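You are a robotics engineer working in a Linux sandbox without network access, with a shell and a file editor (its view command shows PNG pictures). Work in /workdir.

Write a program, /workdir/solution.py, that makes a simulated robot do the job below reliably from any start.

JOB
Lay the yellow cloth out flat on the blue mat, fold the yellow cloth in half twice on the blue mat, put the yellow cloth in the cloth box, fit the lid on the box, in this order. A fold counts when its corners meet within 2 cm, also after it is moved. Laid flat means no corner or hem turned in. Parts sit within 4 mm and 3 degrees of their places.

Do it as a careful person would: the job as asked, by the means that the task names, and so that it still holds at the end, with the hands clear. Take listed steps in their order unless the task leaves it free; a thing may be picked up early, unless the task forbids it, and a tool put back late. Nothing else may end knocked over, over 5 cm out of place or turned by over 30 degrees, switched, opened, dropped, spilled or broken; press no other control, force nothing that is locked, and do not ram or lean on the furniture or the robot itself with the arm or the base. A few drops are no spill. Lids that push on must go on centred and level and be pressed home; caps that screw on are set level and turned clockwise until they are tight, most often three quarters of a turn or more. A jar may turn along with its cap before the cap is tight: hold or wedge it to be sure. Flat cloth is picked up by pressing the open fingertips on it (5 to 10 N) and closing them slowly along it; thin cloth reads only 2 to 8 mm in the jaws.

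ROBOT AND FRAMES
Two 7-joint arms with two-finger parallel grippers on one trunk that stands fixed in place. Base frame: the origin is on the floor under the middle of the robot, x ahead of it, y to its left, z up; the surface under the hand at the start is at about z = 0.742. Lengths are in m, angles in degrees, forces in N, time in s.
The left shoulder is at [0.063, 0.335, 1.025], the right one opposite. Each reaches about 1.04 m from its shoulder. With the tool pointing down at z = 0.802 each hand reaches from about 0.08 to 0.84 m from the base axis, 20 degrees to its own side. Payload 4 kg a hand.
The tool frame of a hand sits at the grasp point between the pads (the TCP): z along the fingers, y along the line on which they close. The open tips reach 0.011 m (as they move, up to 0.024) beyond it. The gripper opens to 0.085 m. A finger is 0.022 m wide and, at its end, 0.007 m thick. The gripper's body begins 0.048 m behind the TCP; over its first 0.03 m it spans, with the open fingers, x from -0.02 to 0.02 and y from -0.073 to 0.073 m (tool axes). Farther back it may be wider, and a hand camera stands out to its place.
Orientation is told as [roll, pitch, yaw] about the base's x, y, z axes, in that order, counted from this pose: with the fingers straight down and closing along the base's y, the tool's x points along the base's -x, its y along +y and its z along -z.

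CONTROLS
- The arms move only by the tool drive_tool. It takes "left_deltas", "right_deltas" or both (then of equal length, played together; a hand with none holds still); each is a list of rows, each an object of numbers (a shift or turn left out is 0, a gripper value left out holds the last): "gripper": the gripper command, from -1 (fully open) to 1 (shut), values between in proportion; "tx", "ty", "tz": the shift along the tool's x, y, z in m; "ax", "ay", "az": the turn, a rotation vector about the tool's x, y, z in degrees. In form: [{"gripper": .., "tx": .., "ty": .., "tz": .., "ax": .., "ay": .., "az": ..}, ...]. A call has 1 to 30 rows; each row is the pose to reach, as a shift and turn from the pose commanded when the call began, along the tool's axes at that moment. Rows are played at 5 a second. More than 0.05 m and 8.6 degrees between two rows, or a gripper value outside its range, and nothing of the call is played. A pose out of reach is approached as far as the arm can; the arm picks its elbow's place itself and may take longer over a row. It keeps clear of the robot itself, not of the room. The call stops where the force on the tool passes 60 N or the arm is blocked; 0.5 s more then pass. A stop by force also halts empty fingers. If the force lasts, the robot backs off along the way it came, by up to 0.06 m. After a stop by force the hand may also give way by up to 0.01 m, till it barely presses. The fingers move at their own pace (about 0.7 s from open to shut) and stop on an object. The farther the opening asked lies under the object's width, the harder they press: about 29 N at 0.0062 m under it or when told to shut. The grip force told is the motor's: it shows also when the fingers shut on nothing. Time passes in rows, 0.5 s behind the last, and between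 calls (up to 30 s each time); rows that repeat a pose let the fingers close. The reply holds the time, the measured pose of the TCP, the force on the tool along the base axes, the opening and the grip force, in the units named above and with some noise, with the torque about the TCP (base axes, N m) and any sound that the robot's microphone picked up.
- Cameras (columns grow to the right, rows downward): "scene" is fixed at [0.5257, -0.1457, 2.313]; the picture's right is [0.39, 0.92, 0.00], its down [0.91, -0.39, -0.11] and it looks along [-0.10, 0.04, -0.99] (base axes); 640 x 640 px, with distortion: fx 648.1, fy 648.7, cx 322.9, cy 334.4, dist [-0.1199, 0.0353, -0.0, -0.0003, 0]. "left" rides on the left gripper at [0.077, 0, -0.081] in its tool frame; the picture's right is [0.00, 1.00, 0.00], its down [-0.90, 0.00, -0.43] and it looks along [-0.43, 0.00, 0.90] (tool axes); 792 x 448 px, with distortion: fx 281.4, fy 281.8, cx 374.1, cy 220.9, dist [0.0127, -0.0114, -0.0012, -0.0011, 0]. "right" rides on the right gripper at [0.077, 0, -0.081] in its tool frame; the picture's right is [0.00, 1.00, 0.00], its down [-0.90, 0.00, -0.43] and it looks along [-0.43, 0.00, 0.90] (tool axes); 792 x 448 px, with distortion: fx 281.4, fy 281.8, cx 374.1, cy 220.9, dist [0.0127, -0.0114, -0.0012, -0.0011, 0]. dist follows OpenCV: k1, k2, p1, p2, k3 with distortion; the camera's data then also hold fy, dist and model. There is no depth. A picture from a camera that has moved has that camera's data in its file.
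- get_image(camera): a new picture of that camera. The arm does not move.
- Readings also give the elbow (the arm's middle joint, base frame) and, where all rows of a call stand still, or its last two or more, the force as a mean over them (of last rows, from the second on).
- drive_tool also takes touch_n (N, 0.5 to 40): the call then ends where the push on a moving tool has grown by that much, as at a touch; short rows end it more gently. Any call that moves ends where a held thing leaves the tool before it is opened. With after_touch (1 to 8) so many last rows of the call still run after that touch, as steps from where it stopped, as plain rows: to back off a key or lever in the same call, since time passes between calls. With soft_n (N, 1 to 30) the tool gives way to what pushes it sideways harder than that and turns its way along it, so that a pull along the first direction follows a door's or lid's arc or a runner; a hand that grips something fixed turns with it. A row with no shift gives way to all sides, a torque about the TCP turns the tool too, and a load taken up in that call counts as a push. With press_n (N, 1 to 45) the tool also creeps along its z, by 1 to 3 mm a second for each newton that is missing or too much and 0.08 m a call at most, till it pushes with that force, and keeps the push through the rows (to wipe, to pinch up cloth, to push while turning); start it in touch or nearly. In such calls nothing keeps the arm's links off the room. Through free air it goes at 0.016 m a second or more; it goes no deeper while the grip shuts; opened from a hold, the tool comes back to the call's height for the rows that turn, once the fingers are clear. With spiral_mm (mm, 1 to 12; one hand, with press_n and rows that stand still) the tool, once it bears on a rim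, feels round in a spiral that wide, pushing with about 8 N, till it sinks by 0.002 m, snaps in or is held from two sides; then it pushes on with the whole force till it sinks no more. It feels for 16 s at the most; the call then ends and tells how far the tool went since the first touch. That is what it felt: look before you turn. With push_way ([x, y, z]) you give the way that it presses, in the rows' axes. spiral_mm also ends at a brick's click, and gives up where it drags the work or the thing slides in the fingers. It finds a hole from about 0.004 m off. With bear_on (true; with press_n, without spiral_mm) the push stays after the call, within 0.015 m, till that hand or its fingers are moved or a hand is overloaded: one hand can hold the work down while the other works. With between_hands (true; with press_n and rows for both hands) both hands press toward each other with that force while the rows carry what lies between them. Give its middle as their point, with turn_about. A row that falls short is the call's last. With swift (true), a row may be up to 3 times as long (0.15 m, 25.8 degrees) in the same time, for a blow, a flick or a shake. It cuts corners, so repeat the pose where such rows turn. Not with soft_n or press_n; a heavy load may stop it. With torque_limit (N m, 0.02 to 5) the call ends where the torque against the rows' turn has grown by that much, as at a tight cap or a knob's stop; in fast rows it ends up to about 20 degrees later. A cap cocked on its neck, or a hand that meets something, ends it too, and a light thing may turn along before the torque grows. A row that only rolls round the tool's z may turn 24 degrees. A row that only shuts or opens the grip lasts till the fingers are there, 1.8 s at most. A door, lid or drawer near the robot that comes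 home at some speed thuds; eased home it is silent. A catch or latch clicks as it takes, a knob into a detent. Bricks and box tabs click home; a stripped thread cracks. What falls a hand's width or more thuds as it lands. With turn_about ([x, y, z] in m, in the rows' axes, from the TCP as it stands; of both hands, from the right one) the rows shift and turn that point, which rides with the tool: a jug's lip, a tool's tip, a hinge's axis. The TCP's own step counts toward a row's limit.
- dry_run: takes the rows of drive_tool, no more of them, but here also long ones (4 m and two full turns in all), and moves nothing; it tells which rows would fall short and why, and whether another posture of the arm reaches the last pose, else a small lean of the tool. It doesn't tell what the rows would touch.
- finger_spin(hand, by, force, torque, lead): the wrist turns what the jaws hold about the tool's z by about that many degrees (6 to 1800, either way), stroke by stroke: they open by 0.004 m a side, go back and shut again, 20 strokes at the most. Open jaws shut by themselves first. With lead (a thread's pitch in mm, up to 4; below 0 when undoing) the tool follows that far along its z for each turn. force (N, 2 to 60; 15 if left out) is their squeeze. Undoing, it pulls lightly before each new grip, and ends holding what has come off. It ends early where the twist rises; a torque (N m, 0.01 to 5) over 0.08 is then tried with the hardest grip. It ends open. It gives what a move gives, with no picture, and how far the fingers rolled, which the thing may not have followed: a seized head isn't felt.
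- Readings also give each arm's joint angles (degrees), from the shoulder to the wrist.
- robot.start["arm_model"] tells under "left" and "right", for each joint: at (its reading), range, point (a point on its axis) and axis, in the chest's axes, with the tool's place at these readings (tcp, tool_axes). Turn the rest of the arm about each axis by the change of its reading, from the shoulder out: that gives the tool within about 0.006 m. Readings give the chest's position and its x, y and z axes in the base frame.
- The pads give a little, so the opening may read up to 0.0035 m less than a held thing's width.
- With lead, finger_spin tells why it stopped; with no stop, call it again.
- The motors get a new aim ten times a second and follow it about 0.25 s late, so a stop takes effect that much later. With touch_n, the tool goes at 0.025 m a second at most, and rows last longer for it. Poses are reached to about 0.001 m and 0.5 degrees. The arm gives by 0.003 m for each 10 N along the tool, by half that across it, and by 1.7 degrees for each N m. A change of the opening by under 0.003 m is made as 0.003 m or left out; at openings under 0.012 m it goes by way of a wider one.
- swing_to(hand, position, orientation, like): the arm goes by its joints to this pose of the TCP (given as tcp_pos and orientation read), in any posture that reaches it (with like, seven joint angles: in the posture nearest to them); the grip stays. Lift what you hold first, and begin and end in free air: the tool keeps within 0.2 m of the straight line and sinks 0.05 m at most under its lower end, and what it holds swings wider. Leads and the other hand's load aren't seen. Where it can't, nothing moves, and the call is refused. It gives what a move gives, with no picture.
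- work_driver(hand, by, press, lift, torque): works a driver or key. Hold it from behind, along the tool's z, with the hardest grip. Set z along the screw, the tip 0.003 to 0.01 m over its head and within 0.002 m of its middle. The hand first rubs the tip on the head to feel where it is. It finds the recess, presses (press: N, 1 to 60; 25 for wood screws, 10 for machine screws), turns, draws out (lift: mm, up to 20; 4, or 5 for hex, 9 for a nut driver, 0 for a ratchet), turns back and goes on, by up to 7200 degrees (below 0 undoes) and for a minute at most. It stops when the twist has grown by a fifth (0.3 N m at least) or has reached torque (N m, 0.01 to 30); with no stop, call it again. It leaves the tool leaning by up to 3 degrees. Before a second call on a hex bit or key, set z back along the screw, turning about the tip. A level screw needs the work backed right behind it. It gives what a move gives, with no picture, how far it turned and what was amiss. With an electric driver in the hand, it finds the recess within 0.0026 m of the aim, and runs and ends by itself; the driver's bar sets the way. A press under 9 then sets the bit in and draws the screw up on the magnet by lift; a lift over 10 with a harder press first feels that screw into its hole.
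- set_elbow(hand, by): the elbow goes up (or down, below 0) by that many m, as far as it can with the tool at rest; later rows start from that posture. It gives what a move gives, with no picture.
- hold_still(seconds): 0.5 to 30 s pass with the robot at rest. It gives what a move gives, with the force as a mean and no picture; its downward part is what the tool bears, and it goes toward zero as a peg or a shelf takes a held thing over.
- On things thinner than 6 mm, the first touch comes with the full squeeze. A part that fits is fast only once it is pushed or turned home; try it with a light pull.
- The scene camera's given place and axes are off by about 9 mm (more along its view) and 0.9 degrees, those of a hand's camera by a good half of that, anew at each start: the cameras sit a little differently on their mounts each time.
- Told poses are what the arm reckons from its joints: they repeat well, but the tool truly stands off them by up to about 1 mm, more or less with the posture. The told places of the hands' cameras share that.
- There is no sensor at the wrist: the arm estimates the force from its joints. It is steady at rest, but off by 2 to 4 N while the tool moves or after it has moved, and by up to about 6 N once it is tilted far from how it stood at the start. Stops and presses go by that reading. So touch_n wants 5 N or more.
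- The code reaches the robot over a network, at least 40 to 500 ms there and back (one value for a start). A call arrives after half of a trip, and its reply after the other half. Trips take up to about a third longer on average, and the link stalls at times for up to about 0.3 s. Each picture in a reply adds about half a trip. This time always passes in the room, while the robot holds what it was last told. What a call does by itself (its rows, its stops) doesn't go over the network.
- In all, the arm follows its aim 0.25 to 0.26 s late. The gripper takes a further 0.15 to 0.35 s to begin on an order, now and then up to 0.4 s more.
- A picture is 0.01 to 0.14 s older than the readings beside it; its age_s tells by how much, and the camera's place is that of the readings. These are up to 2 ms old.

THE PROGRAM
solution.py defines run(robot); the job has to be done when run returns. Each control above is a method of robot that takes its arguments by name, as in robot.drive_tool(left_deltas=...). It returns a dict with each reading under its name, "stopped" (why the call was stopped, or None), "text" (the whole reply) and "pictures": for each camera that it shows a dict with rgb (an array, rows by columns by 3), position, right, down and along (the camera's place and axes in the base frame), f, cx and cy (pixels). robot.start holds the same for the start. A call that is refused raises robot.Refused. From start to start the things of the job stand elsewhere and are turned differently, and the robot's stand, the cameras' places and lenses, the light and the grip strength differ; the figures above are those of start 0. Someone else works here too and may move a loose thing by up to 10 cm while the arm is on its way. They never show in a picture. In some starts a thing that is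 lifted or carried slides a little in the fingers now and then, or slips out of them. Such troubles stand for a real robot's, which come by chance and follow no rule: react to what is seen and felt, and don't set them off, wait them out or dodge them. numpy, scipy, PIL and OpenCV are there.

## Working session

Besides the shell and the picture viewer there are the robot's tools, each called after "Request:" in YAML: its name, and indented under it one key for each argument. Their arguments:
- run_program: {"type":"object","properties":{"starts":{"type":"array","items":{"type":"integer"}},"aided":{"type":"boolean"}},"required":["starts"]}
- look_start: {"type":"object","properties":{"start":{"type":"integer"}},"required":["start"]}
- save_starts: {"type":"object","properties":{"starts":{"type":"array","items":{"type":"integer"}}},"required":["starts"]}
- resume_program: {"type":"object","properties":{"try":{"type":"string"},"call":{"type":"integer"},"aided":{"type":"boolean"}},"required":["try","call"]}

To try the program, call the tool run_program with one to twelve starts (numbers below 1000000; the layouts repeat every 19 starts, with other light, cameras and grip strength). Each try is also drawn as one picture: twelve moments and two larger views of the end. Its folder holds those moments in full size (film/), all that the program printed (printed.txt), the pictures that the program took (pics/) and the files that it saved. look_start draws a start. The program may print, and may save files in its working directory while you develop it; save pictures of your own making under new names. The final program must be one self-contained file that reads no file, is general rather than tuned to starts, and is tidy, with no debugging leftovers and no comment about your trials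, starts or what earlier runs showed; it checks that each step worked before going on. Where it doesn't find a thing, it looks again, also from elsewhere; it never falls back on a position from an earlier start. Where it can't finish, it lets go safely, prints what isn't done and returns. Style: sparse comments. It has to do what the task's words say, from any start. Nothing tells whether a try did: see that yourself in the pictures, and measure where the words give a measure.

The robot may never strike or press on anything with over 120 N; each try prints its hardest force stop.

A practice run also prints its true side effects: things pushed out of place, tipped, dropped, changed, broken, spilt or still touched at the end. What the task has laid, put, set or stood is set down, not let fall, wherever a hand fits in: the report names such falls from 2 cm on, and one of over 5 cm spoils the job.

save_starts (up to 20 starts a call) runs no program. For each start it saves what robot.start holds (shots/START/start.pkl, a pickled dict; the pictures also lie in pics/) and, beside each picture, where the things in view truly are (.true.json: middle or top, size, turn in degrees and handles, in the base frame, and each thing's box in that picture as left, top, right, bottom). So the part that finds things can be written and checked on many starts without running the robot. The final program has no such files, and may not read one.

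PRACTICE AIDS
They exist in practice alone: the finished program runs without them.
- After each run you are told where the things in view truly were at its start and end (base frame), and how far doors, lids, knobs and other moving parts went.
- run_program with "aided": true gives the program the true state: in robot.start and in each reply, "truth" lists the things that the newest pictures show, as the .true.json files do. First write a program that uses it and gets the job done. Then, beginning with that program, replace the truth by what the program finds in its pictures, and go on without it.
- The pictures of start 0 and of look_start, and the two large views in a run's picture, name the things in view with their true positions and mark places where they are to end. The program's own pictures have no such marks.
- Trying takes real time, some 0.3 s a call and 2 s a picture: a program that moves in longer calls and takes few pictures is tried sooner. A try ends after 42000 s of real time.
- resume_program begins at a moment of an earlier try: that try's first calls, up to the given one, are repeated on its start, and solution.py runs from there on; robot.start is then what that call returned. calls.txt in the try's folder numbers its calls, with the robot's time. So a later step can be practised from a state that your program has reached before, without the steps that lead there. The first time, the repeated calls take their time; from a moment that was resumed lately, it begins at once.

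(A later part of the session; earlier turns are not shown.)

```bash
cd /workdir && cat src/c_job.py src/d_cloth.py
```

```text
# ---------------------------------------------------------------- the job

LID_PARK = np.array([-0.08, 0.43])
KNOB_HEIGHT, KNOB_GRIP = 0.038, 0.017
FROM_HEM, PINCH = 0.016, 0.041
FAR_HEM = 0.135
SQUARE = 0.68
STEPS = ("laying the cloth flat", "the first fold", "the second fold", "putting the cloth in the box", "fitting the lid")

# A pinch at a corner. inset: from the corner to the fingers. carry: the yaw at which the cloth leads to the other hand.
Hold = namedtuple("Hold", "yaw tilt inset carry cost")


class Job:
    def __init__(self, robot):
        self.robot, self.frame = robot, Frame()
        self.arms = Arms(robot, self.frame)
        self.mounts = {camera: np.zeros(6) for camera in ("scene",) + HANDS}
        self.lid = self.box = None
        self.held = {}
        self.done = 0

    def look(self, camera):
        picture = self.robot.get_image(camera=camera)["pictures"][camera]
        return View(picture, self.frame, self.mounts[camera], camera if camera in HANDS else None)

    def bearing_from_shoulder(self, hand, xy):
        return bearing(xy - self.frame.from_base(self.arms.shoulder[hand])[:2])

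    def easy_yaw(self, hand, xy, spare=25):
        """A yaw near zero that the wrist takes over xy."""
        side = SIDE[hand]
        return side * max(0.0, side * self.bearing_from_shoulder(hand, xy) + spare)

    def move(self, step=0.045, **paths):
        self.arms.move(paths, step)

    def rise(self, hand, z=0.11):
        return spot(z=max(z, self.arms.at[hand][2]))

    def travel(self, goals, z=0.09):
        """Take hands through free air to new places, one after the other where they would come close."""
        arms = self.arms
        start = {h: np.where(np.arange(7) == 2, max(z, at[2]), at) for h, at in arms.at.items()}
        end = {h: np.where(np.isnan(goals[h]), start[h], goals[h]) if h in goals else start[h] for h in HANDS}
        plans = [[start, end]] + [[start, {**start, h: end[h]}, end] for h in HANDS]
        plan = max(plans, key=lambda stages: min(0.03, *(arms.clearance({h: a[h] + u * (b[h] - a[h]) for h in HANDS})
                                                         for a, b in zip(stages, stages[1:]) for u in np.linspace(0.1, 0.9, 9))))
        self.move(**{h: [stage[h] for stage in plan] for h in goals})

    def viewpoint(self, hand, xy, z=0.3):
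        return spot(xy, z, self.easy_yaw(hand, np.array(xy), 10), OPEN, (0, 0))

    def park(self, hand):
        self.travel({hand: self.viewpoint(hand, (-0.1, 0.43 * SIDE[hand]))})

    # ------------------------------------------------------------ getting ready

    def get_ready(self):
        arms = self.arms
        with suppress(Trouble):
            self.move(**{h: spot(self.frame.from_base(arms.shoulder[h] + [0.32, -0.02 * SIDE[h], 0]), 0.31, grip=OPEN) for h in HANDS})
        for hand in HANDS:
            arms.swing_home(hand)
        views = [self.look(h) for h in HANDS]
        self.find_mat(views)
        self.find_box_and_lid()
        views += self.calibrate()
        self.refine_mat(views)

    def find_mat(self, views):
        mat = locate_mat(views) or locate_mat(views + [self.look("scene")])
        if mat is None:
            raise Trouble("the mat is not in sight")
        self.frame.shift(mat.centre, mat.yaw)
        self.refine_mat(views)

    def refine_mat(self, views):
        mat = Slab((0, 0), 0, MAT, 0, 0)
        if fit_slabs([(mat, views, blueness, 0.08)])[0] > 0.4:
            self.frame.shift(mat.centre, mat.yaw)
            for slab in filter(None, (self.lid, self.box)):
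                slab.centre, slab.yaw = (slab.centre - mat.centre) @ turn_z(mat.yaw)[:2, :2], slab.yaw - mat.yaw
        self.arms.adopt()
        dbg("mat", self.frame.origin, bearing(self.frame.axes[:, 0]), _T.get("blue mat"))  #DBG

    def find_box_and_lid(self):
        self.move(**{h: spot((-0.06, 0.3 * SIDE[h]), 0.33, self.easy_yaw(h, np.array([-0.06, 0.3 * SIDE[h]])), OPEN, (0, 0)) for h in HANDS})
        views = [self.look(h) for h in HANDS]
        self.lid = locate_lid(views)
        self.box = self.lid and locate_box(views, self.lid)
        if not self.box:
            raise Trouble("the box or its lid is not in sight")

    def calibrate(self):
        """Measure how the hand cameras sit, on the lid and on the box."""
        slabs = {"left": self.lid, "right": self.box}
        views = {h: [] for h in HANDS}
        for turn, z, aside in ((175, 0.27, 0), (100, 0.22, 0), (25, 0.27, 0.1), (25, 0.27, -0.1)):
            self.move(**{h: spot(s.centre + [0, aside], z, self.easy_yaw(h, s.centre, turn)) for h, s in slabs.items()})
            for h in HANDS:
                views[h].append(self.look(h))
        for h, slab in slabs.items():
            quality = fit_slabs([(slab, views[h], whiteness, 0.15)], [self.mounts[h]])
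            dbg("calib", h, quality, self.mounts[h], slab.centre, slab.yaw, slab.size)  #DBG
        dbg_truth(self.frame, "box lid"); dbg_truth(self.frame, "cloth box"); dbg_state(self)  #DBG
        return views["left"] + views["right"]

    # ------------------------------------------------------------ handling cloth

    @property
    def middle(self):
        """The y at which the cloth is laid: halfway between box and lid."""
        return (self.box.corners()[:, 1].max() + LID_PARK[1] - LID / 2) / 2

    def survey(self):
        for x, apart in ((-0.09, 0.15), (-0.05, 0.34)):
            places = {h: self.viewpoint(h, (x, self.middle + apart * SIDE[h]), 0.33) for h in HANDS}
            self.travel(places)
            for hand in filter(self.arms.awkward, HANDS):
                with suppress(self.robot.Refused):
                    dbg("SWING", hand)  #DBG
                    self.arms.swing_home(hand)
                    self.travel({hand: places[hand]})
            with suppress(Trouble):
                shape = Shape([self.look(h) for h in HANDS]); dbg_shape(self, shape, "survey"); return shape  #DBG
                return Shape([self.look(h) for h in HANDS])
        raise Trouble("the cloth is not in sight")

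    def survey_with(self, hand):
        views = []
        for y in (0.22, 0.04):
            self.travel({hand: self.viewpoint(hand, (-0.11, self.middle + SIDE[hand] * y), 0.33)})
            views.append(self.look(hand))
        shape = Shape(views[::-1]); dbg_shape(self, shape, "survey1"); return shape  #DBG
        return Shape(views)

    def plan_hold(self, hand, corner, partner=None):
        """The handiest pinch that closes along one of the corner's hems; None if there is none.

        partner: where the other hand holds the cloth."""
        side, inward = SIDE[hand], bearing(corner.inward)
        toward = self.bearing_from_shoulder(hand, corner.xy + 0.04 * corner.inward)
        swing = wrap(-90 * side - (inward if partner is None else bearing(partner - corner.xy)), 360)
        options = []
        for quarter, skew in product(range(4), range(-40, 41, 10)):
            turn = (side * (inward + 45 + 90 * quarter + skew - toward) + 3) % 360 - 3
            yaw, along = toward + side * turn, 45 if quarter % 2 else -45
            inset = 0.048 * heading(inward + along) + 0.026 * heading(inward - along) if corner.score > 0.6 else 0.03 * corner.inward
            xy = corner.xy + inset
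            tilt = self.arms.level_tilt(hand, xy, yaw, 28) if turn < 280 and self.box.distance(xy) > 0.035 else None
            if tilt is None:
                continue
            camera = np.array([[0.1, 0.025, -0.11], [0.1, -0.025, -0.11]]) @ (self.arms.leaning(tilt) @ turn_z(yaw) @ DOWN).T
            carry = side * (yaw + swing) if partner is not None else 50 + wrap(side * (yaw + swing) - 50, 360)
            twist = abs(carry - np.clip(carry, 0, 100))
            if xy[0] + camera[:, 0].max() < SIGN_X and twist < 100:
                cost = 2 * abs(skew) + norm(tilt) + twist + 0.6 * abs(carry - (90 if partner is not None else 45))
                options.append(Hold(yaw, tilt, inset, side * carry, cost))
        return min(options, key=lambda hold: hold.cost, default=None)

    @staticmethod
    def over(corner, hold, z=0.09, grip=OPEN):
        return spot(corner.xy + hold.inset, z, hold.yaw, grip, hold.tilt)

    def touch(self, hands):
        self.move(0.02, **{h: spot(z=min(0.014, self.arms.at[h][2])) for h in hands})
        for hand in hands:
            if not self.arms.move({hand: spot(z=-0.018)}, 0.004, touch_n=6):
                raise Trouble("the fingers did not meet the mat")

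    def slide_fingers(self, widths, press, still=0):
        """Open or shut the fingers slowly while their tips press on the cloth. still: the way to a finger that stays in place."""
        paths = {}
        for h, width in widths.items():
            at = self.arms.at[h]
            first, last = max(at[6], 0.015), max(width, 0.015)
            steps = [0] * int(at[6] == 0) + list(np.linspace(first, last, 1 + round(abs(last - first) / 0.005)))
            paths[h] = [spot(at[:2] + still * (at[6] - w) / 2, grip=w,
                             z=at[2] - press + finger_shortfall(at[6]) - finger_shortfall(w) + 0.0003 * (k % 2))
                        for k, w in enumerate(steps)] + [spot(grip=width)]
        self.move(**paths)

    def pinch_here(self, hands, press, still=0, thickest=0.006):
        """Press the open fingertips on the cloth, shut them and lift a little. Returns the hands that got nothing."""
        arms = self.arms
        self.touch(hands)
        self.held.update({h: arms.at[h][3] for h in hands})
        with suppress(Slipped):
            self.slide_fingers(dict.fromkeys(hands, 0), press, still)
        lift = [spot(z=0.015, grip=0), spot()]
        paths = {h: lift for h in hands}
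        anew = {h: [spot(z=arms.at[h][2] + 0.001), spot(grip=0.014), spot(), spot(grip=0), spot(), *lift] for h in hands}
        for _ in range(3):
            with suppress(Slipped):
                self.move(0.01, **paths)
            dbg("GRIP", _, *[f"{h[0]}:{arms.width(h) * 1000:.1f}/{arms.squeeze(h):.0f}" for h in paths])  #DBG
            paths = {h: anew[h] for h in hands if arms.width(h) > 0.0007 and (arms.squeeze(h) < 8 or arms.width(h) > thickest)}
            if not paths:
                break
        empty = [h for h in hands if arms.width(h) < 0.0007]
        if empty: dbg("MISS", empty)  #DBG
        for h in empty:
            del self.held[h]
        return empty

    def corner_under(self, hand, corner):
        """The corner as it is seen from close by."""
        near = Shape([self.look(hand)])
        seen = (corner.score > SQUARE and near.square_corner(corner)
                or min(near.corners(0.04) + [near.hem_near(corner.xy)], key=lambda c: norm(c.xy - corner.xy) - 0.02 * (c.score > 0)))
        dbg_map("close", self, near.views, [seen.xy, corner.xy], [near.outline]); dbg("close", hand, corner.xy, seen.xy, round(seen.score, 2))  #DBG
        if norm(seen.xy - corner.xy) > 0.025 or seen.inward @ corner.inward < 0.5:
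            raise Trouble("the cloth is no longer where it was seen")
        return Corner(seen.xy, corner.inward, corner.score)

    def pinch(self, corners, holds):
        """Pinch up the top layer at these corners."""
        for attempt in range(3):
            self.travel({h: self.over(c, holds[h]) for h, c in corners.items()})
            corners = {h: self.corner_under(h, c) for h, c in corners.items()}
            self.move(0.03, **{h: self.over(c, holds[h], 0.05, PINCH + 0.004 * attempt) for h, c in corners.items()})
            empty = self.pinch_here(corners, 0.0025 + 0.0007 * attempt)
            self.held.update({h: holds[h].carry for h in corners if h not in empty})
            if not empty:
                return
            corners = {h: Corner(corners[h].xy, corners[h].inward, 0.5) for h in empty}
        raise Trouble("the cloth could not be pinched")

    def check_holds(self):
        for hand in self.held:
            if self.arms.width(hand) < 0.0004:
                raise Trouble(f"the {hand} hand has lost the cloth")

    def release(self, width, still=0):
        """Set the pinched cloth down and draw the pleat out with the opening fingers."""
        hands = list(self.held)
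        self.touch(hands)
        self.slide_fingers(dict.fromkeys(hands, width), 0.0018, still)
        self.held = {}
        self.move(0.02, **{h: spot(z=0.06) for h in hands})

    def unhand(self, hands):
        self.held = {h: yaw for h, yaw in self.held.items() if h not in hands}
        self.move(0.025, **{h: [spot(grip=max(0.055, self.arms.at[h][6])), spot(), self.rise(h, 0.08)] for h in hands})

    def holding(self, hand, x, aside, z, lean=0):
        """A waypoint on the hand's own side at which the held cloth leads toward the other hand."""
        side, xy = SIDE[hand], np.array([x, self.middle + SIDE[hand] * aside])
        return spot(xy, z, side * np.clip(side * self.held[hand], side * self.easy_yaw(hand, xy, 0), 100), None, (0, side * lean))

    def pair(self, x, z, gap):
        return {h: self.holding(h, x, gap / 2, z, np.clip(300 * (0.27 - gap), 0, 25)) for h in HANDS}

    def move_pair(self, waypoints, step=0.03, **options):
        self.arms.move({h: [w[h] for w in waypoints] for h in HANDS}, step, **options)
        self.check_holds()

    def gap(self):
        return norm(self.arms.tip("left") - self.arms.tip("right"))

    def trail(self, hand):
        """Hang the cloth from one hand and draw it out along the mat."""
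        path = ((-0.08, max(0.3, self.arms.at[hand][2])), (-0.19, 0.43), (-0.17, 0.415), (-0.1, 0.37), (0.045, 0.255),
                (0.145, 0.15), (0.2, 0.07), (0.22, 0.025), (0.22, 0.015))
        self.move(0.03, **{hand: [self.rise(hand)] + [self.holding(hand, -0.04, *point) for point in path]})
        self.check_holds()

    def let_go(self):
        """Bring whatever cloth the hands still hold down on the mat, and open them."""
        arms = self.arms
        for most in (2, 1, 1):
            with suppress(Trouble):
                held = [h for h in self.held if 0.0003 < arms.width(h) < 0.02][:most]
                self.held = {h: self.held[h] for h in held}
                for h in set(HANDS) - set(held):
                    self.open_hand(h, 0.055)
                    self.move(**{h: self.rise(h, 0.07)})
                astray = any(arms.at[h][2] > 0.06 or arms.at[h][0] < TABLE_EDGE + 0.045 for h in held)
                if astray and len(held) == 1:
                    self.park(OTHER[held[0]])
                    self.trail(held[0])
                elif astray:
                    shift = [-0.05, self.middle] - np.mean([arms.at[h][:2] for h in held], 0)
                    self.move(0.025, **{h: [spot(arms.at[h][:2] + shift), spot(z=0.04)] for h in held})
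                break
        self.unhand(HANDS)
```

```bash
cd /workdir && cat src/e_spread.py
```

```text
    # ------------------------------------------------------------ laying the cloth flat

    def lay(self):
        """Lift the cloth, draw it taut and drag it down over the mat. Returns whether it has come down as a whole sheet.

        Such a sheet is drawn on till the held hem is past the table's edge, where its pleat can drop out."""
        way = unit(self.arms.at["left"][:2] - self.arms.at["right"][:2])

        def aloft(gap):
            return {h: spot([-0.03, self.middle] + SIDE[h] * way * gap / 2, 0.37) for h in HANDS}

        self.move_pair([{h: self.rise(h, 0.1) for h in HANDS}, aloft(max(0.17, self.gap() - 0.01))])
        if way[1] < 0.9:
            self.move_pair([aloft(0.34)], 0.004, touch_n=5)
        self.move_pair([self.pair(0.06, 0.37, np.clip(self.gap() - 0.01, 0.17, 0.27))])
        self.move_pair([self.pair(0.06, 0.37, 0.42)], 0.004, touch_n=5)
        gap = self.gap() - 0.005
        dbg("gap", gap, self.held); _A[0] = 0; snap(self, "taut")  #DBG
        self.move_pair([self.pair(x, z, gap) for x, z in [(0.14, 0.37)] * 4 + [(0.125, 0.35), (-0.17, 0.13)]], 0.025)
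        band = Grid((0, self.middle - 0.14), (0.04, self.middle + 0.14), 0.004)
        share = band.share([self.look(h) for h in HANDS], is_yellow)
        whole = np.nansum(share) > 0.72 * max(np.isfinite(share).sum(), share.size / 3)
        dbg("WHOLE", whole, "%.2f %.2f" % (np.nanmean(share), np.isfinite(share).mean())); dbg_truth(self.frame)  #DBG
        self.move_pair([self.pair(TABLE_EDGE + (-0.035 if whole else 0.06), 0.025, gap)], 0.025)
        return whole

    @staticmethod
    def side_tips(shape, held):
        """Places on the sides of the drawn-out cloth, first those that stick out most."""
        distance = norm(shape.outline - held)
        aside = across(unit(shape.outline[np.argmax(distance)] - held))
        flank = sorted(shape.outline[abs(distance - 0.26) < 0.03], key=lambda xy: xy @ aside)
        tips = [c for c in shape.corners() if 0.19 < norm(c.xy - held) < 0.35] + [shape.hem_near(xy) for xy in flank[:1] + flank[-1:]]
        return sorted(tips, key=lambda c: -abs((c.xy - held) @ aside) - 0.15 * c.score)

    @staticmethod
    def neighbours(shape, held):
        """The square corners that have hung lowest."""
        return [c for c in shape.corners() if c.score > 0.65 and c.inward[0] < -0.6 and c.xy[0] > held[0] + 0.06]

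    def open_out(self, shape):
        """Draw the cloth out by one corner; lay it from that corner and a tip, then from the corner that this lays bare."""
        options = [(c, self.plan_hold("left", c)) for c in shape.corners()]
        options = [option for option in options if option[1]]
        if not options:
            return self.fetch(shape)
        corner, hold = max(options, key=lambda option: option[0].score + 2 * norm(option[0].xy - shape.centre))
        self.park("right")
        self.pinch({"left": corner}, {"left": hold})
        self.trail("left")
        for candidates in (self.side_tips, self.neighbours):
            self.move(left=spot(tilt=(0, 22)))
            left = self.arms.at["left"]
            for corner in candidates(self.survey_with("right"), left[:2]):
                hold = self.plan_hold("right", corner, left[:2])
                if hold and self.arms.clearance({"left": left, "right": self.over(corner, hold)}) > 0:
                    dbg("pick", corner.xy, corner.score, hold)  #DBG
                    break
            else:
                break
            self.pinch({"right": corner}, {"right": hold})
            if self.lay():
                break
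            self.unhand(["right"])
        self.unhand(list(self.held))

    def fetch(self, shape):
        """Pinch the cloth where it is easiest to reach, also in the box, and bring it to the middle of the mat."""
        room = np.minimum(cv2.distanceTransform(shape.mask.astype(np.uint8), cv2.DIST_L2, 3) * shape.grid.cell, 0.035)
        ease = np.minimum(room, abs(self.box.distance(shape.grid.xy)) - 0.015) - 0.02 * norm(shape.grid.xy - [-0.08, self.middle])
        xy = shape.grid.xy[np.unravel_index(np.argmax(ease), ease.shape)]
        hand = "left" if xy[1] > self.middle else "right"
        self.park(OTHER[hand])
        self.travel({hand: spot(xy, 0.1, self.easy_yaw(hand, xy, 60), 0.05, (0, 0))}, 0.1)
        self.arms.move({hand: spot(z=-0.018)}, 0.004, touch_n=6)
        self.held[hand] = self.arms.at[hand][3]
        self.slide_fingers({hand: 0}, 0.003)
        self.move(0.03, **{hand: spot(z=0.36)})
        self.trail(hand)
        self.unhand([hand])

    def edge_to_lift(self, shape):
        """The best two neighbouring corners and their holds, by hand; None if no two show."""
        options = []
        for left, right in permutations([c for c in shape.corners() if c.score > (0.6 if shape.cover > 0.85 else SQUARE)], 2):
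            along = unit(left.xy - right.xy)
            inner = across(along) * np.sign((shape.centre - left.xy) @ across(along))
            if (0.26 < norm(left.xy - right.xy) < 0.37 and along[1] > -0.3
                    and left.inward @ unit(inner - along) > 0.88 and right.inward @ unit(inner + along) > 0.88):
                corners = {"left": left, "right": right}
                holds = {h: self.plan_hold(h, corners[h], corners[OTHER[h]].xy) for h in HANDS}
                if all(holds.values()) and self.arms.clearance({h: self.over(corners[h], holds[h]) for h in HANDS}) > 0.005:
                    options.append((min(left.score, right.score) - sum(hold.cost for hold in holds.values()) / 2000, corners, holds))
        return max(options, key=lambda option: option[0])[1:] if options else None

    @staticmethod
    def far_corners(shape):
        """The two far corners by hand, if the cloth lies in its full width and hangs over the table's edge."""
        slab = shape.rectangle()
        if shape.overhangs() and slab.size[0] > 0.22 and 0.32 < slab.size[1] < 0.39 and shape.cover * CLOTH ** 2 > 0.9 * slab.size.prod():
            ways = {h: heading(slab.yaw + 45 * SIDE[h]) for h in HANDS}
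            return {h: Corner(shape.outline[np.argmax(shape.outline @ way)], -way, 0.0) for h, way in ways.items()}
        return None

    @staticmethod
    def slack_diagonal(shape):
        """Where four square corners show, the two that lie across the shorter diagonal, by hand; else None."""
        corners = sorted([c for c in shape.corners()[:4] if c.score > 0.72], key=lambda c: bearing(c.xy - shape.centre))
        if len(corners) < 4 or shape.cover < 0.8:
            return None
        ends = min((corners[::2], corners[1::2]), key=lambda ends: norm(ends[0].xy - ends[1].xy))
        if 0.012 < CLOTH * 2 ** 0.5 - norm(ends[0].xy - ends[1].xy) < 0.09:
            return dict(zip(HANDS, sorted(ends, key=lambda c: -c.xy[1])))
        return None

    def drag(self, corners, shifts):
        """Press the shut fingertips on two corners and move them through these shifts."""
        places = {h: c.xy + 0.026 * c.inward for h, c in corners.items()}
        self.travel({h: spot(xy, 0.06, self.easy_yaw(h, xy, 10), 0, (0, 0)) for h, xy in places.items()})
        self.touch(HANDS)
        self.move(0.01, **{h: [spot(z=self.arms.at[h][2] - 0.0012)] + [spot(xy + shift) for shift in shifts[h]] + [spot()] for h, xy in places.items()})
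        self.move(0.02, **{h: spot(z=0.06) for h in HANDS})

    def stretch(self, corners):
        span = corners["left"].xy - corners["right"].xy
        self.drag(corners, {h: [SIDE[h] * unit(span) * (CLOTH * 2 ** 0.5 - norm(span)) / 2] for h in HANDS})

    def draw_in(self, corners):
        """Draw the far hem taut and on, till the whole cloth is on the mat."""
        span = corners["left"].xy - corners["right"].xy
        width = min(norm(span) + 0.025, CLOTH + 0.002)
        self.drag(corners, {h: [SIDE[h] * unit(span) * (width - norm(span)) / 2, [FAR_HEM, self.middle + SIDE[h] * width / 2] - c.xy]
                            for h, c in corners.items()})

    def spread(self, shape):
        """Work on the cloth till it lies flat."""
        lays = stretches = 0
        for _ in range(24):
            far, diagonal = self.far_corners(shape), self.slack_diagonal(shape)
            try:
                if self.box.distance(shape.centre) < 0.03:
                    self.fetch(shape)
                elif far and stretches < 2:
                    dbg("STEP draw")  #DBG
                    stretches += 1
                    self.draw_in(far)
                elif diagonal and stretches < 3:
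                    dbg("STEP stretch")  #DBG
                    stretches += 1
                    self.stretch(diagonal)
                elif lays < (4 if shape.cover > 0.6 else 2) and (edge := self.edge_to_lift(shape)):
                    dbg("STEP edge", "%.0f" % bearing(edge[0]["left"].xy + edge[0]["right"].xy - 2 * shape.centre)); dbg(edge[1])  #DBG
                    lays, stretches = lays + 1, 0
                    self.pinch(*edge)
                    self.lay()
                    self.unhand(HANDS)
                else:
                    dbg("STEP open")  #DBG
                    lays = stretches = 0
                    self.open_out(shape)
            except Trouble as trouble:
                dbg("TROUBLE", trouble)  #DBG
                self.let_go()
            shape = self.survey()
            if shape.folded(0):
                return shape
        raise Trouble("the cloth does not lie flat")
```

```bash
cd /workdir && cat src/f_fold.py
```

```text
    # ------------------------------------------------------------ folding

    def edge_under(self, hand, xy, out, length=CLOTH):
        """The middle of a straight edge, as it is seen from close by."""
        shape, axes = Shape([self.look(hand)]), np.array([out, across(out)])
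        local = (shape.outline - xy) @ axes.T
        beside = local[abs(local[:, 0] + 0.035) < 0.025, 1]
        parts = local[(abs(local) < [0.025, 0.04]).all(1), 0], beside[abs(beside - length / 2) < 0.025], beside[abs(beside + length / 2) < 0.025]
        dbg_map("edge", self, shape.views, [xy], [shape.outline]); dbg("edge", hand, [round(float(np.median(p)), 4) if len(p) else None for p in parts])  #DBG
        if min(map(len, parts)) < 6:
            raise Trouble("the cloth is no longer where it was seen")
        hem, one_end, other_end = map(np.median, parts)
        return xy + np.array([hem + shape.grid.cell / 2, (one_end + other_end) / 2]) @ axes

    def ends_beside(self, hand, inward):
        """How far the cloth reaches on either side of the fingers."""
        view, xy = self.look(hand), self.arms.at[hand][:2]
        line = np.arange(0.12, 0.2, 0.001)[:, None] * across(inward)
        strips = [xy + np.linspace(0, 0.016, 5)[:, None, None] * inward + side * line for side in (1, -1)]
        return [0.12 + 0.001 * np.median(is_yellow(view.sample(at_height(strip, 0.003))[0]).sum(1)) for strip in strips]

    def pinch_ridge(self):
        """Pinch up a ridge from one hand to the other. Returns whether it runs through the middle of all layers; if not, smooths it out."""
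        empty = HANDS
        for press in (0.0022, 0.0026, 0.003):
            empty = self.pinch_here(empty, press)
            if not empty:
                break
            self.move(**{h: [spot(z=0.035), spot(grip=PINCH)] for h in empty})
        else:
            raise Trouble("the cloth could not be pinched")
        snap(self, "pinch")  #DBG
        ends = np.array([self.ends_beside(h, unit(self.arms.at[OTHER[h]][:2] - self.arms.at[h][:2])) for h in HANDS])
        dbg("ENDS", ends)  #DBG
        if np.ptp(ends, axis=1).max() < 0.02 and all(CLOTH - ends.sum(1) > [0.006, 0.018]):
            return True
        dbg("TROUBLE uneven")  #DBG
        self.release(PINCH + 0.015)
        return False

    def fold(self, centre, way, lean=0):
        """Lift the ridge till both halves hang from it, and lay them down together along way.

        lean: of the right hand. It eases the bend under the fingers, which would shift the layers against each other."""
        start = dict(self.arms.at)
        span = start["left"][:2] - start["right"][:2]
        turn = wrap(bearing(across(way)) - bearing(span), 360)

        def at(ahead, z, grip=None, share=1.0):
            return {h: spot(centre + ahead * way + SIDE[h] * (norm(span) / 2 + 0.001) * across(way), z, s[3] + turn, grip,
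                            turn_z(turn)[:2, :2] @ s[4:6] + (h == "right") * share * lean * way) for h, s in start.items()}

        self.move_pair([{h: spot(z=0.185) for h in HANDS}, at(-0.16, 0.185)], 0.02)
        snap(self, "hang")  #DBG
        self.move_pair([at(*point) for point in ((-0.16, 0.17), (-0.12, 0.148), (-0.03, 0.08), (0.02, 0.035), (0.065, 0.012))], 0.015)
        self.held = {}
        ends = [at(0.077, 0.012 + lean / 8000, 0.03, 0.8), at(0.092, 0.012, 0.06, 0), at(0.115, 0.012, None, 0), at(0.115, 0.07, None, 0)]
        self.move(0.01, **{h: [end[h] for end in ends] for h in HANDS})

    def fold_once(self, slab):
        """Halve the cloth and leave it askew, so that the arms pass each other at the second fold."""
        outs = {h: heading(slab.yaw + 90 * SIDE[h]) for h in HANDS}
        edges = {h: slab.centre + out * slab.size[1] / 2 for h, out in outs.items()}
        self.travel({h: spot(edges[h] - FROM_HEM * outs[h], 0.09, slab.yaw + 90 * SIDE[h], PINCH, (0, 0)) for h in HANDS})
        self.move(**{h: spot(self.edge_under(h, edges[h], outs[h]) - FROM_HEM * outs[h], 0.04) for h in HANDS})
        if self.pinch_ridge():
            centre = np.array([max(-0.04, self.frame.from_base([0.43, 0, 0])[0]), self.middle + 0.01])
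            askew = np.clip(self.bearing_from_shoulder("left", centre + [0.02, 0.14]) + 40, 10, 35)
            _A[0] = askew  #DBG
            self.fold(centre, heading(askew))

    def strip_under(self, xy, inward):
        """The open edge near xy, and how wide a strip of the lower layer shows there."""
        offsets = np.arange(-0.02, 0.045, 0.0005)
        places = xy + np.linspace(-0.06, 0.06, 120)[:, None, None] * across(inward) + offsets[:, None] * inward
        red = self.look("right").sample(at_height(places, 0.001))[0][..., 0].reshape(12, 10, -1).mean(1)
        red /= np.percentile(red, 85, axis=1, keepdims=True) + 1
        edges = offsets[np.argmax(red > 0.7, 1)]
        if abs(np.median(edges) - 0.01) > 0.02:
            raise Trouble("the cloth is no longer where it was seen")
        shadow = cv2.morphologyEx(red, cv2.MORPH_BLACKHAT, np.ones((1, 9))) * (abs(offsets - edges[:, None] - 0.01) < 0.0085)
        strips = (offsets[shadow.argmax(1)] - edges)[shadow.max(1) > 0.04]
        dbg("STRIP", np.round(edges[::5] * 1000).astype(int), np.round(strips * 1000).astype(int), int(100 * np.median(shadow.max(1))))  #DBG
        return xy + np.median(edges) * inward, np.median(strips) if len(strips) > 3 else 0.0

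    def draw_back(self, creases, out, stroke):
        """Hands pin the crease with one finger and draw the upper layer toward it with the other."""
        self.travel({h: spot(xy - 0.042 * out, 0.05, bearing(out) + 90 * SIDE[h], 0.055, (0, 0)) for h, xy in creases.items()}, 0.05)
        self.touch(list(creases))
        self.slide_fingers(dict.fromkeys(creases, 0.055 - stroke), 0.0025, out)

    def fold_again(self, slab):
        """Fold across the first crease. At the open edge a strip of the lower layer is bared, so that leaning fingertips bear on both."""
        out = heading(slab.yaw)
        hem = slab.centre - out * slab.size[0] / 2
        for attempt in range(6):
            self.travel({"right": spot(hem + 0.02 * out, 0.05, slab.yaw, PINCH, -14 * out)}, 0.05)
            hem, strip = self.strip_under(hem, out)
            tr(self, "drag")  #DBG
            crease = hem + slab.size[0] * out
            if strip > 0.005:
                break
            if attempt or strip:
                self.draw_back({"left": crease}, out, 0.0085 - strip)
            else:
                self.draw_back({h: crease + 0.12 * SIDE[h] * across(out) for h in HANDS}, out, 0.02)
        self.travel({"left": spot(crease - FROM_HEM * out, 0.08, slab.yaw + 180, PINCH, 4 * out)}, 0.05)
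        hem, crease = self.edge_under("right", hem, -out), self.edge_under("left", crease, out)
        lean = np.degrees(np.arctan2(LAYER, max(strip, 0.004)))
        self.move(0.025, left=spot(crease - FROM_HEM * out, 0.025), right=spot(hem + 0.009 * out, 0.016, tilt=-lean * out))
        if self.pinch_ridge():
            self.fold((hem + crease) / 2 - 0.01 * across(out), -across(out), 45)

    def stow(self, slab):
        """Stand the second crease up between the fingers and draw the cloth over the rim, so that its layers never hang apart."""
        body = heading(slab.yaw + 90)
        edge = slab.centre - body * slab.size[1] / 2
        self.park("left")
        self.measure_box()
        self.travel({"right": spot(edge + 0.03 * body, 0.09, slab.yaw - 180, 0.04, (0, 0))})
        seen = Shape([self.look("right")]).hem_near(edge)
        if norm(seen.xy - edge) > 0.008:
            raise Trouble("the cloth is no longer where it was seen")
        self.move(0.03, right=spot(seen.xy + 0.01 * body, 0.05, tilt=-3 * body))
        if self.pinch_here(["right"], 0.003, body, thickest=0.02):
            raise Trouble("the cloth could not be pinched")
        snap(self, "gather")  #DBG
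        box, body = self.box, heading(self.box.yaw + 90)
        for path in (((0.19, 0.035),), ((0.15, 0.085), (0.06, 0.085), (-0.02, 0.06), (-0.065, 0.02))):
            self.move(0.015, right=[spot(z=0.035)] + [spot(box.centre + way * body, z, box.yaw - 180, None, (0, 0)) for way, z in path])
            self.check_holds()
            tr(self, "drawn")  #DBG
        self.release(0.03, body)
        self.move(0.015, right=[spot(box.centre - 0.045 * body, grip=0), spot(z=0.018), spot(box.centre - 0.09 * body)])
        _A[0] = 0  #DBG

    def cloth_in_box(self):
        """Whether the cloth lies in the box, still folded."""
        self.measure_box()
        try:
            shape = Shape([self.look("right")], 0.007)
        except Trouble:
            return False
        dbg_shape(self, shape, "boxed"); snap(self, "boxed")  #DBG
        slab = shape.rectangle()
        return self.box.distance(shape.outline).max() < 0 and abs(slab.size - CLOTH / 2).max() < 0.018 and shape.misfit(slab) < 0.025
```

```bash
cd /workdir && cat src/g_lid.py src/z_run.py src/dbg.py
```

```text
    # ------------------------------------------------------------ box and lid

    def look_down(self, hand, xy):
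        self.travel({hand: self.viewpoint(hand, xy, 0.27)}, 0.11)
        return self.look(hand)

    def measure_box(self):
        for aside in ((0, 0), (0.05, 0.05), (-0.03, -0.06)):
            view = self.look_down("right", self.box.centre + aside)
            box = locate_box([view], self.lid)
            if box and fit_slabs([(box, [view], whiteness, 0.15)])[0] > 0.6:
                self.box = box
                dbg("measure box", box.centre, box.yaw, box.size); dbg_truth(self.frame, "cloth box")  #DBG
                return
        raise Trouble("the box is not in sight")

    def find_knob(self, hand):
        """Look for the lid's knob from above; it may be on the mat or on the box."""
        for xy in (self.lid.centre, np.array([-0.05, 0.3 * SIDE[hand]]), np.array([-0.05, self.middle])):
            knob = locate_knob(self.look_down(hand, xy))
            if knob is not None:
                self.lid.centre = knob
                dbg("find knob", knob); dbg_truth(self.frame, "box lid"); dbg_state(self)  #DBG
                return
        raise Trouble("the lid is not in sight")

    def knob_under(self, hand, top):
        """Where the knob is, seen from just above it."""
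        grid = Grid(self.lid.centre - 0.07, self.lid.centre + 0.07, 0.001)
        view = self.look(hand)
        green = np.nan_to_num(grid.share([view], is_green, top)).astype(np.float32)
        fits = cv2.filter2D(green, -1, disc(16), borderType=cv2.BORDER_CONSTANT)
        if fits.max() < 0.8:
            raise Trouble("the lid is no longer where it was seen")
        places = grid.xy[fits > fits.max() - 0.03]
        return places[np.argmax(norm(places - view.pose()[0][:2]))]

    def take_lid(self, hand):
        """Grip the knob and lift the lid a little."""
        arms, xy = self.arms, self.lid.centre
        toward = self.bearing_from_shoulder(hand, xy)
        yaws = [toward + SIDE[hand] * turn for turn in (75, 180)]
        stances = [(yaw, tilt) for yaw, tilt in ((yaw, arms.level_tilt(hand, xy, yaw)) for yaw in yaws) if tilt is not None]
        if not stances:
            raise Trouble("the lid is out of reach")
        yaw, tilt = min(stances, key=lambda stance: round(norm(stance[1]) / 8))
        top = KNOB_HEIGHT
        if self.box.distance(xy) < 0.7 * LID:
            self.travel({hand: spot(xy, 0.1, yaw, 0, tilt)}, 0.11)
            arms.move({hand: spot(z=top - 0.005)}, 0.005, touch_n=5)
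            top = max(top, arms.tip(hand)[2])
        self.travel({hand: spot(xy, top + 0.05, yaw, OPEN, tilt)}, 0.11)
        for height in (0.02, 0.005):
            self.move(**{hand: spot(xy, top + height)})
            before, xy = xy, self.knob_under(hand, top)
            dbg("knob", xy, top)  #DBG
        if norm(xy - before) > 0.006:
            raise Trouble("the lid is no longer where it was seen")
        if arms.move({hand: [spot(xy), spot(z=top - KNOB_HEIGHT + KNOB_GRIP)]}, 0.005, touch_n=8):
            raise Trouble("the fingers met the knob")
        self.move(**{hand: spot(grip=0)})
        self.move(0.01, **{hand: spot(z=arms.at[hand][2] + 0.012)})
        self.check_knob(hand)

    def check_knob(self, hand):
        self.lid.centre = self.arms.at[hand][:2].copy()
        if not 0.027 < self.arms.width(hand) < 0.036:
            raise Trouble("the knob is not in the fingers")

    def lid_waypoint(self, hand, xy, yaw):
        """Where the hand has to go so that the lid, as it now sits in the fingers, has this place and yaw."""
        view, at = self.look(hand), self.arms.at[hand]
        z = at[2] - KNOB_GRIP + LID_HEIGHT
        grid = Grid(at[:2] - 0.25, at[:2] + 0.25, 0.004)
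        lid = Slab(*best_rectangle(grid, grid.share([view], is_pale, z), (LID, LID), range(-45, 45, 2), norm(grid.xy - at[:2]) < 0.005)[:2], LID, z, z)
        quality = fit_slabs([(lid, [view], whiteness, 0.15)])[0]
        dbg("held", lid.centre, lid.yaw, lid.size[0], quality); dbg_truth(self.frame, "box lid")  #DBG
        turn = wrap(yaw - lid.yaw, 90)
        return spot(xy, yaw=at[3] + turn, tilt=turn_z(turn)[:2, :2] @ at[4:6])

    def open_hand(self, hand, width=OPEN):
        """Open the hand; if it holds the lid, lower that first till it rests."""
        arms = self.arms
        if arms.at[hand][6] == 0 and arms.width(hand) > 0.02:
            arms.move({hand: spot(z=KNOB_GRIP - 0.004)}, 0.004, touch_n=6)
        self.move(**{hand: spot(grip=max(width, arms.at[hand][6]))})

    def carry_lid(self, xy):
        """Bring the lid to xy on the mat, square to the box."""
        for _ in range(5):
            hand = "left" if max(xy[1], self.lid.centre[1]) > self.middle + 0.1 else "right"
            try:
                self.park(OTHER[hand])
                self.take_lid(hand)
                self.move(0.025, **{hand: self.lid_waypoint(hand, xy, self.box.yaw)})
                self.check_knob(hand)
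            except Trouble as trouble:
                dbg("TROUBLE", trouble)  #DBG
                pass
            self.open_hand(hand)
            self.find_knob(hand)
            if norm(self.lid.centre - xy) < 0.025:
                return
        raise Trouble("the lid could not be moved")

    def seat_lid(self):
        """Set the held lid into the box's mouth and press it home."""
        arms, box = self.arms, self.box
        home = KNOB_GRIP + BOX_HEIGHT - LID_PLUG
        self.move(0.02, right=self.lid_waypoint("right", box.centre + unit(self.lid.centre - box.centre) * 0.33, box.yaw))
        self.move(0.02, right=[spot(z=home + 0.02), spot(box.centre)])
        for twist in (0, 0, 1, -1):
            self.check_knob("right")
            self.move(0.005, right=self.lid_waypoint("right", box.centre, box.yaw + twist))
            arms.move({"right": spot(z=home - 0.008)}, 0.003, touch_n=6)
            if arms.tip("right")[2] > home + 0.0028:
                arms.feel_round("right")
            dbg("seat", arms.tip("right"), home)  #DBG
            if arms.tip("right")[2] < home + 0.0028:
                arms.move({"right": spot(z=home - 0.012)}, 0.002, touch_n=15)
                return
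            self.move(0.005, right=spot(z=home + 0.018))
        self.move(0.005, right=self.lid_waypoint("right", box.centre, box.yaw))

    def lid_sits(self):
        """Press on two opposite corners of the lid and feel whether both are down on the rim."""
        heights = []
        for corner in self.box.corners()[::2]:
            xy = self.box.centre + 0.75 * (corner - self.box.centre)
            self.travel({"right": spot(xy, 0.1, self.easy_yaw("right", xy), 0, (0, 0))}, 0.1)
            self.move(right=spot(z=0.068))
            self.arms.move({"right": spot(z=0.035)}, 0.002, touch_n=6)
            heights.append(self.arms.tip("right")[2] - (BOX_HEIGHT + LID_HEIGHT - LID_PLUG))
        dbg("heights", np.array(heights))  #DBG
        return max(map(abs, heights)) < 0.003

    def fit_lid(self):
        for _ in range(3):
            self.carry_lid(np.array([-0.07, self.middle]))
            try:
                self.park("left")
                self.measure_box()
                self.take_lid("right")
                self.seat_lid()
            except Trouble as trouble:
                dbg("TROUBLE", trouble)  #DBG
                pass
            self.open_hand("right")
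            self.find_knob("right")
            if norm(self.lid.centre - self.box.centre) < 0.025 and self.lid_sits():
                return
        raise Trouble("the lid does not sit on the box")

    # ------------------------------------------------------------ all steps in order

    def pack_cloth(self):
        """Go on from whatever state the cloth is seen in, till it lies folded in the box."""
        folds = 0
        for _ in range(16):
            shape = self.survey()
            folds = next((n for n in (folds, folds - 1) if n > 0 and shape.folded(n)), 0)
            if not shape.folded(folds):
                self.done = 0
                shape = self.spread(shape)
            self.done = folds + 1
            dbg("STEP", STEPS[self.done])  #DBG
            try:
                (self.fold_once, self.fold_again, self.stow)[folds](shape.folded(folds))
            except Trouble as trouble:
                dbg("TROUBLE", trouble)  #DBG
                self.let_go()
            if folds == 2 and self.cloth_in_box():
                self.done = 4
                return
            folds = min(folds + 1, 2)
        raise Trouble("the cloth does not stay folded")

    def work(self):
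        self.get_ready()
        self.carry_lid(LID_PARK)
        self.pack_cloth()
        self.fit_lid()
        self.done = 5

    def withdraw(self):
        for step in (self.let_go, lambda: self.park("left"), lambda: self.park("right")):
            with suppress(Trouble, self.robot.Refused):
                step()


def run(robot):
    robot = DbgRobot(robot)  #DBG
    job = Job(robot)
    try:
        job.work()
    except (Trouble, robot.Refused) as trouble:
        print(f"Not done: {', '.join(STEPS[job.done:])} ({trouble}).")
    except Exception:  #DBG
        dbg(_tb.format_exc()); print(_tb.format_exc()[-60:]); return  #DBG
    job.withdraw()
    job.look("right"); dbg("END", job.done); dbg_truth(job.frame, "box lid"); dbg_truth(job.frame, "cloth box")  #DBG

import time as _time, json as _json, traceback as _tb
_log = open("log.txt", "w")
_T = {}
_N = [0]
_LIMIT = [380]
def dbg(*a):
    print(*[np.round(x, 4).tolist() if isinstance(x, (np.ndarray, float)) else x for x in a], file=_log, flush=True)
def dbg_note(reply):
    for t in reply.get("truth") or []:
        _T[t["name"] + (" top" if "top" in t and t["name"] != "blue mat" else "")] = t
def dbg_move(arms, track, options):
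    r = arms.reply
    for h in track:
        dbg(f"    #{_N[0]} t={r['clock']:.1f} {h[0]}", arms.tip(h), "err %.4f" % norm(arms.measured(h)[0] - arms.aim[h][0]), "yaw %.0f" % arms.at[h][3],
            "F", np.round(arms.force(h), 1), "w", r[h + "_grip_width"], r[h + "_grasp_force"], "q", np.round(r[h + "_joint angles"]).astype(int).tolist(), (r["stopped"] or "")[:110])
    extra = [l for l in r["text"].split("\n") if "sound" in l or "reach" in l or "heard" in l]
    if extra: dbg("    !!", extra)
def dbg_truth(frame, what="yellow cloth"):
    t = _T.get(what)
    if t is None: return None
    if what == "yellow cloth":
        k = frame.from_base(np.array(t["own_corners"]))
        dbg("  TRUE cloth", np.round(k, 3), "open", t["lies_open"], "top %.3f" % (t["top_z"] - TABLE_Z), "gaps", [int(1000 * d) for d in sorted(norm(k[i] - k[j]) for i in range(4) for j in range(i)) if d < 0.12]); return k
    c = frame.from_base(np.array(t.get("centre", t.get("top"))))
    dbg("  TRUE", what, c, "yaw %.1f" % wrap(t["yaw"] - bearing(frame.axes[:, 0]), 90), "tilt", t.get("tilt")); return c
class DbgRobot:
    def __init__(self, robot):
        self._r, self.start, self.Refused = robot, robot.start, robot.Refused
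        dbg_note(robot.start)
    def __getattr__(self, name):
        def call(**kw):
            _N[0] += 1
            if _N[0] > _LIMIT[0]: raise RuntimeError("call limit")
            rep = getattr(self._r, name)(**kw); dbg_note(rep); return rep
        return call
def dbg_map(name, job, views, marks=(), lines=(), low=(-0.3, -0.3), high=(0.26, 0.36)):
    if name == "boxed": low, high = (-0.3, -0.68), (0.26, -0.02)
    g = Grid(low, high, 0.001); ims = []
    for v in views:
        rgb, clear = v.sample(at_height(g.xy, 0)); im = np.ascontiguousarray((rgb * np.where(clear, 1, 0.5)[..., None])[..., ::-1].astype(np.uint8))
        px = lambda p: tuple(int(round(x)) for x in ((np.asarray(p)[:2] - g.low) / g.cell)[::-1])
        for l in lines: cv2.polylines(im, [np.array([px(p) for p in l])], True, (0, 0, 255), 1)
        for i, m in enumerate(marks): cv2.circle(im, px(m), 5, (0, 0, 255) if i == 0 else (255, 0, 255), 1)
        ims.append(im)
    cv2.imwrite(f"m{_N[0]:03d}_{name}.jpg", np.hstack(ims), [1, 92])
_S = {}
def dbg_state(job):
    sl = lambda x: [x.centre.tolist(), x.yaw]
    _S[_N[0]] = dict(origin=job.frame.origin.tolist(), axes=job.frame.axes.tolist(), mounts={k: v.tolist() for k, v in job.mounts.items()},
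                     lid=sl(job.lid), box=sl(job.box), held={h: float(x) for h, x in job.held.items()})
    _json.dump(_S, open("state.json", "w"))
def dbg_resume(robot):
    """A job as it stood in an earlier try (RESUME is put in by build.py)."""
    robot = DbgRobot(robot); _N[0] = RESUME["call"]
    start = dict(robot.start)
    if "left_tcp_pos" not in start: start = dict(robot._r.hold_still(seconds=0.5)); _N[0] += 1
    start["arm_model"] = RESUME["arm_model"]; robot.start = start
    job = Job(robot)
    job.frame.origin, job.frame.axes = np.array(RESUME["origin"]), np.array(RESUME["axes"])
    for k, v in RESUME["mounts"].items(): job.mounts[k][:] = v
    job.lid = Slab(*RESUME.get("lid", [LID_PARK, 0]), LID, LID_HEIGHT, LID_HEIGHT)
    job.box = Slab(*RESUME.get("box", [[-0.046, -0.344], 0]), BOX, 0.002, BOX_HEIGHT)
    job.held = dict(RESUME.get("held", {}))
    for h in HANDS:
        job.arms.at[h][3] = 130 * SIDE[h]
        if job.arms.width(h) < 0.01: job.arms.at[h][6] = 0
    job.arms.adopt()
    return job
def dbg_shape(job, shape, name, marks=None):
    cs = shape.corners(); dbg_state(job)
    r = shape.rectangle()
    dbg(f"[{_N[0]}]", name, "cover %.3f" % shape.cover, "rect %.3fx%.3f yaw %.0f misfit %.3f" % (*r.size, r.yaw, shape.misfit(r)), "corners", [(np.round(c.xy, 3).tolist(), round(bearing(c.inward)), round(c.score, 2)) for c in cs])
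    dbg_truth(job.frame)
    dbg_map(name, job, shape.views, marks if marks is not None else [c.xy for c in cs], [shape.outline])
def snap(job, name, hands=("right",)):
    for h in hands:
        v = job.look(h); cv2.imwrite(f"r{_N[0]:03d}_{name}_{h[0]}.jpg", v.rgb[..., ::-1].astype(np.uint8), [1, 92])
    dbg_state(job); t = _T.get("yellow cloth")
    if t is None: return
    k = job.frame.from_base(np.array(t["own_corners"])) @ turn_z(_A[0])
    dbg("--", _N[0], name, " ".join("(%d %d %d)" % tuple(np.round(p * 1000)) for p in k), "top %d" % (1000 * (t["top_z"] - TABLE_Z)), "gaps", [int(1000 * d) for d in sorted(norm(k[i] - k[j]) for i in range(4) for j in range(i)) if d < 0.12])
_A = [23]
def tr(job, name):
    dbg_state(job); t = _T.get("yellow cloth")
    if t is None: return
    k = job.frame.from_base(np.array(t["own_corners"])) @ turn_z(_A[0])
    dbg("--", _N[0], name, " ".join("(%d %d %d)" % tuple(np.round(p * 1000)) for p in k), "top %d" % (1000 * (t["top_z"] - TABLE_Z)), "gaps", [int(1000 * d) for d in sorted(norm(k[i] - k[j]) for i in range(4) for j in range(i)) if d < 0.12][-2:])
```

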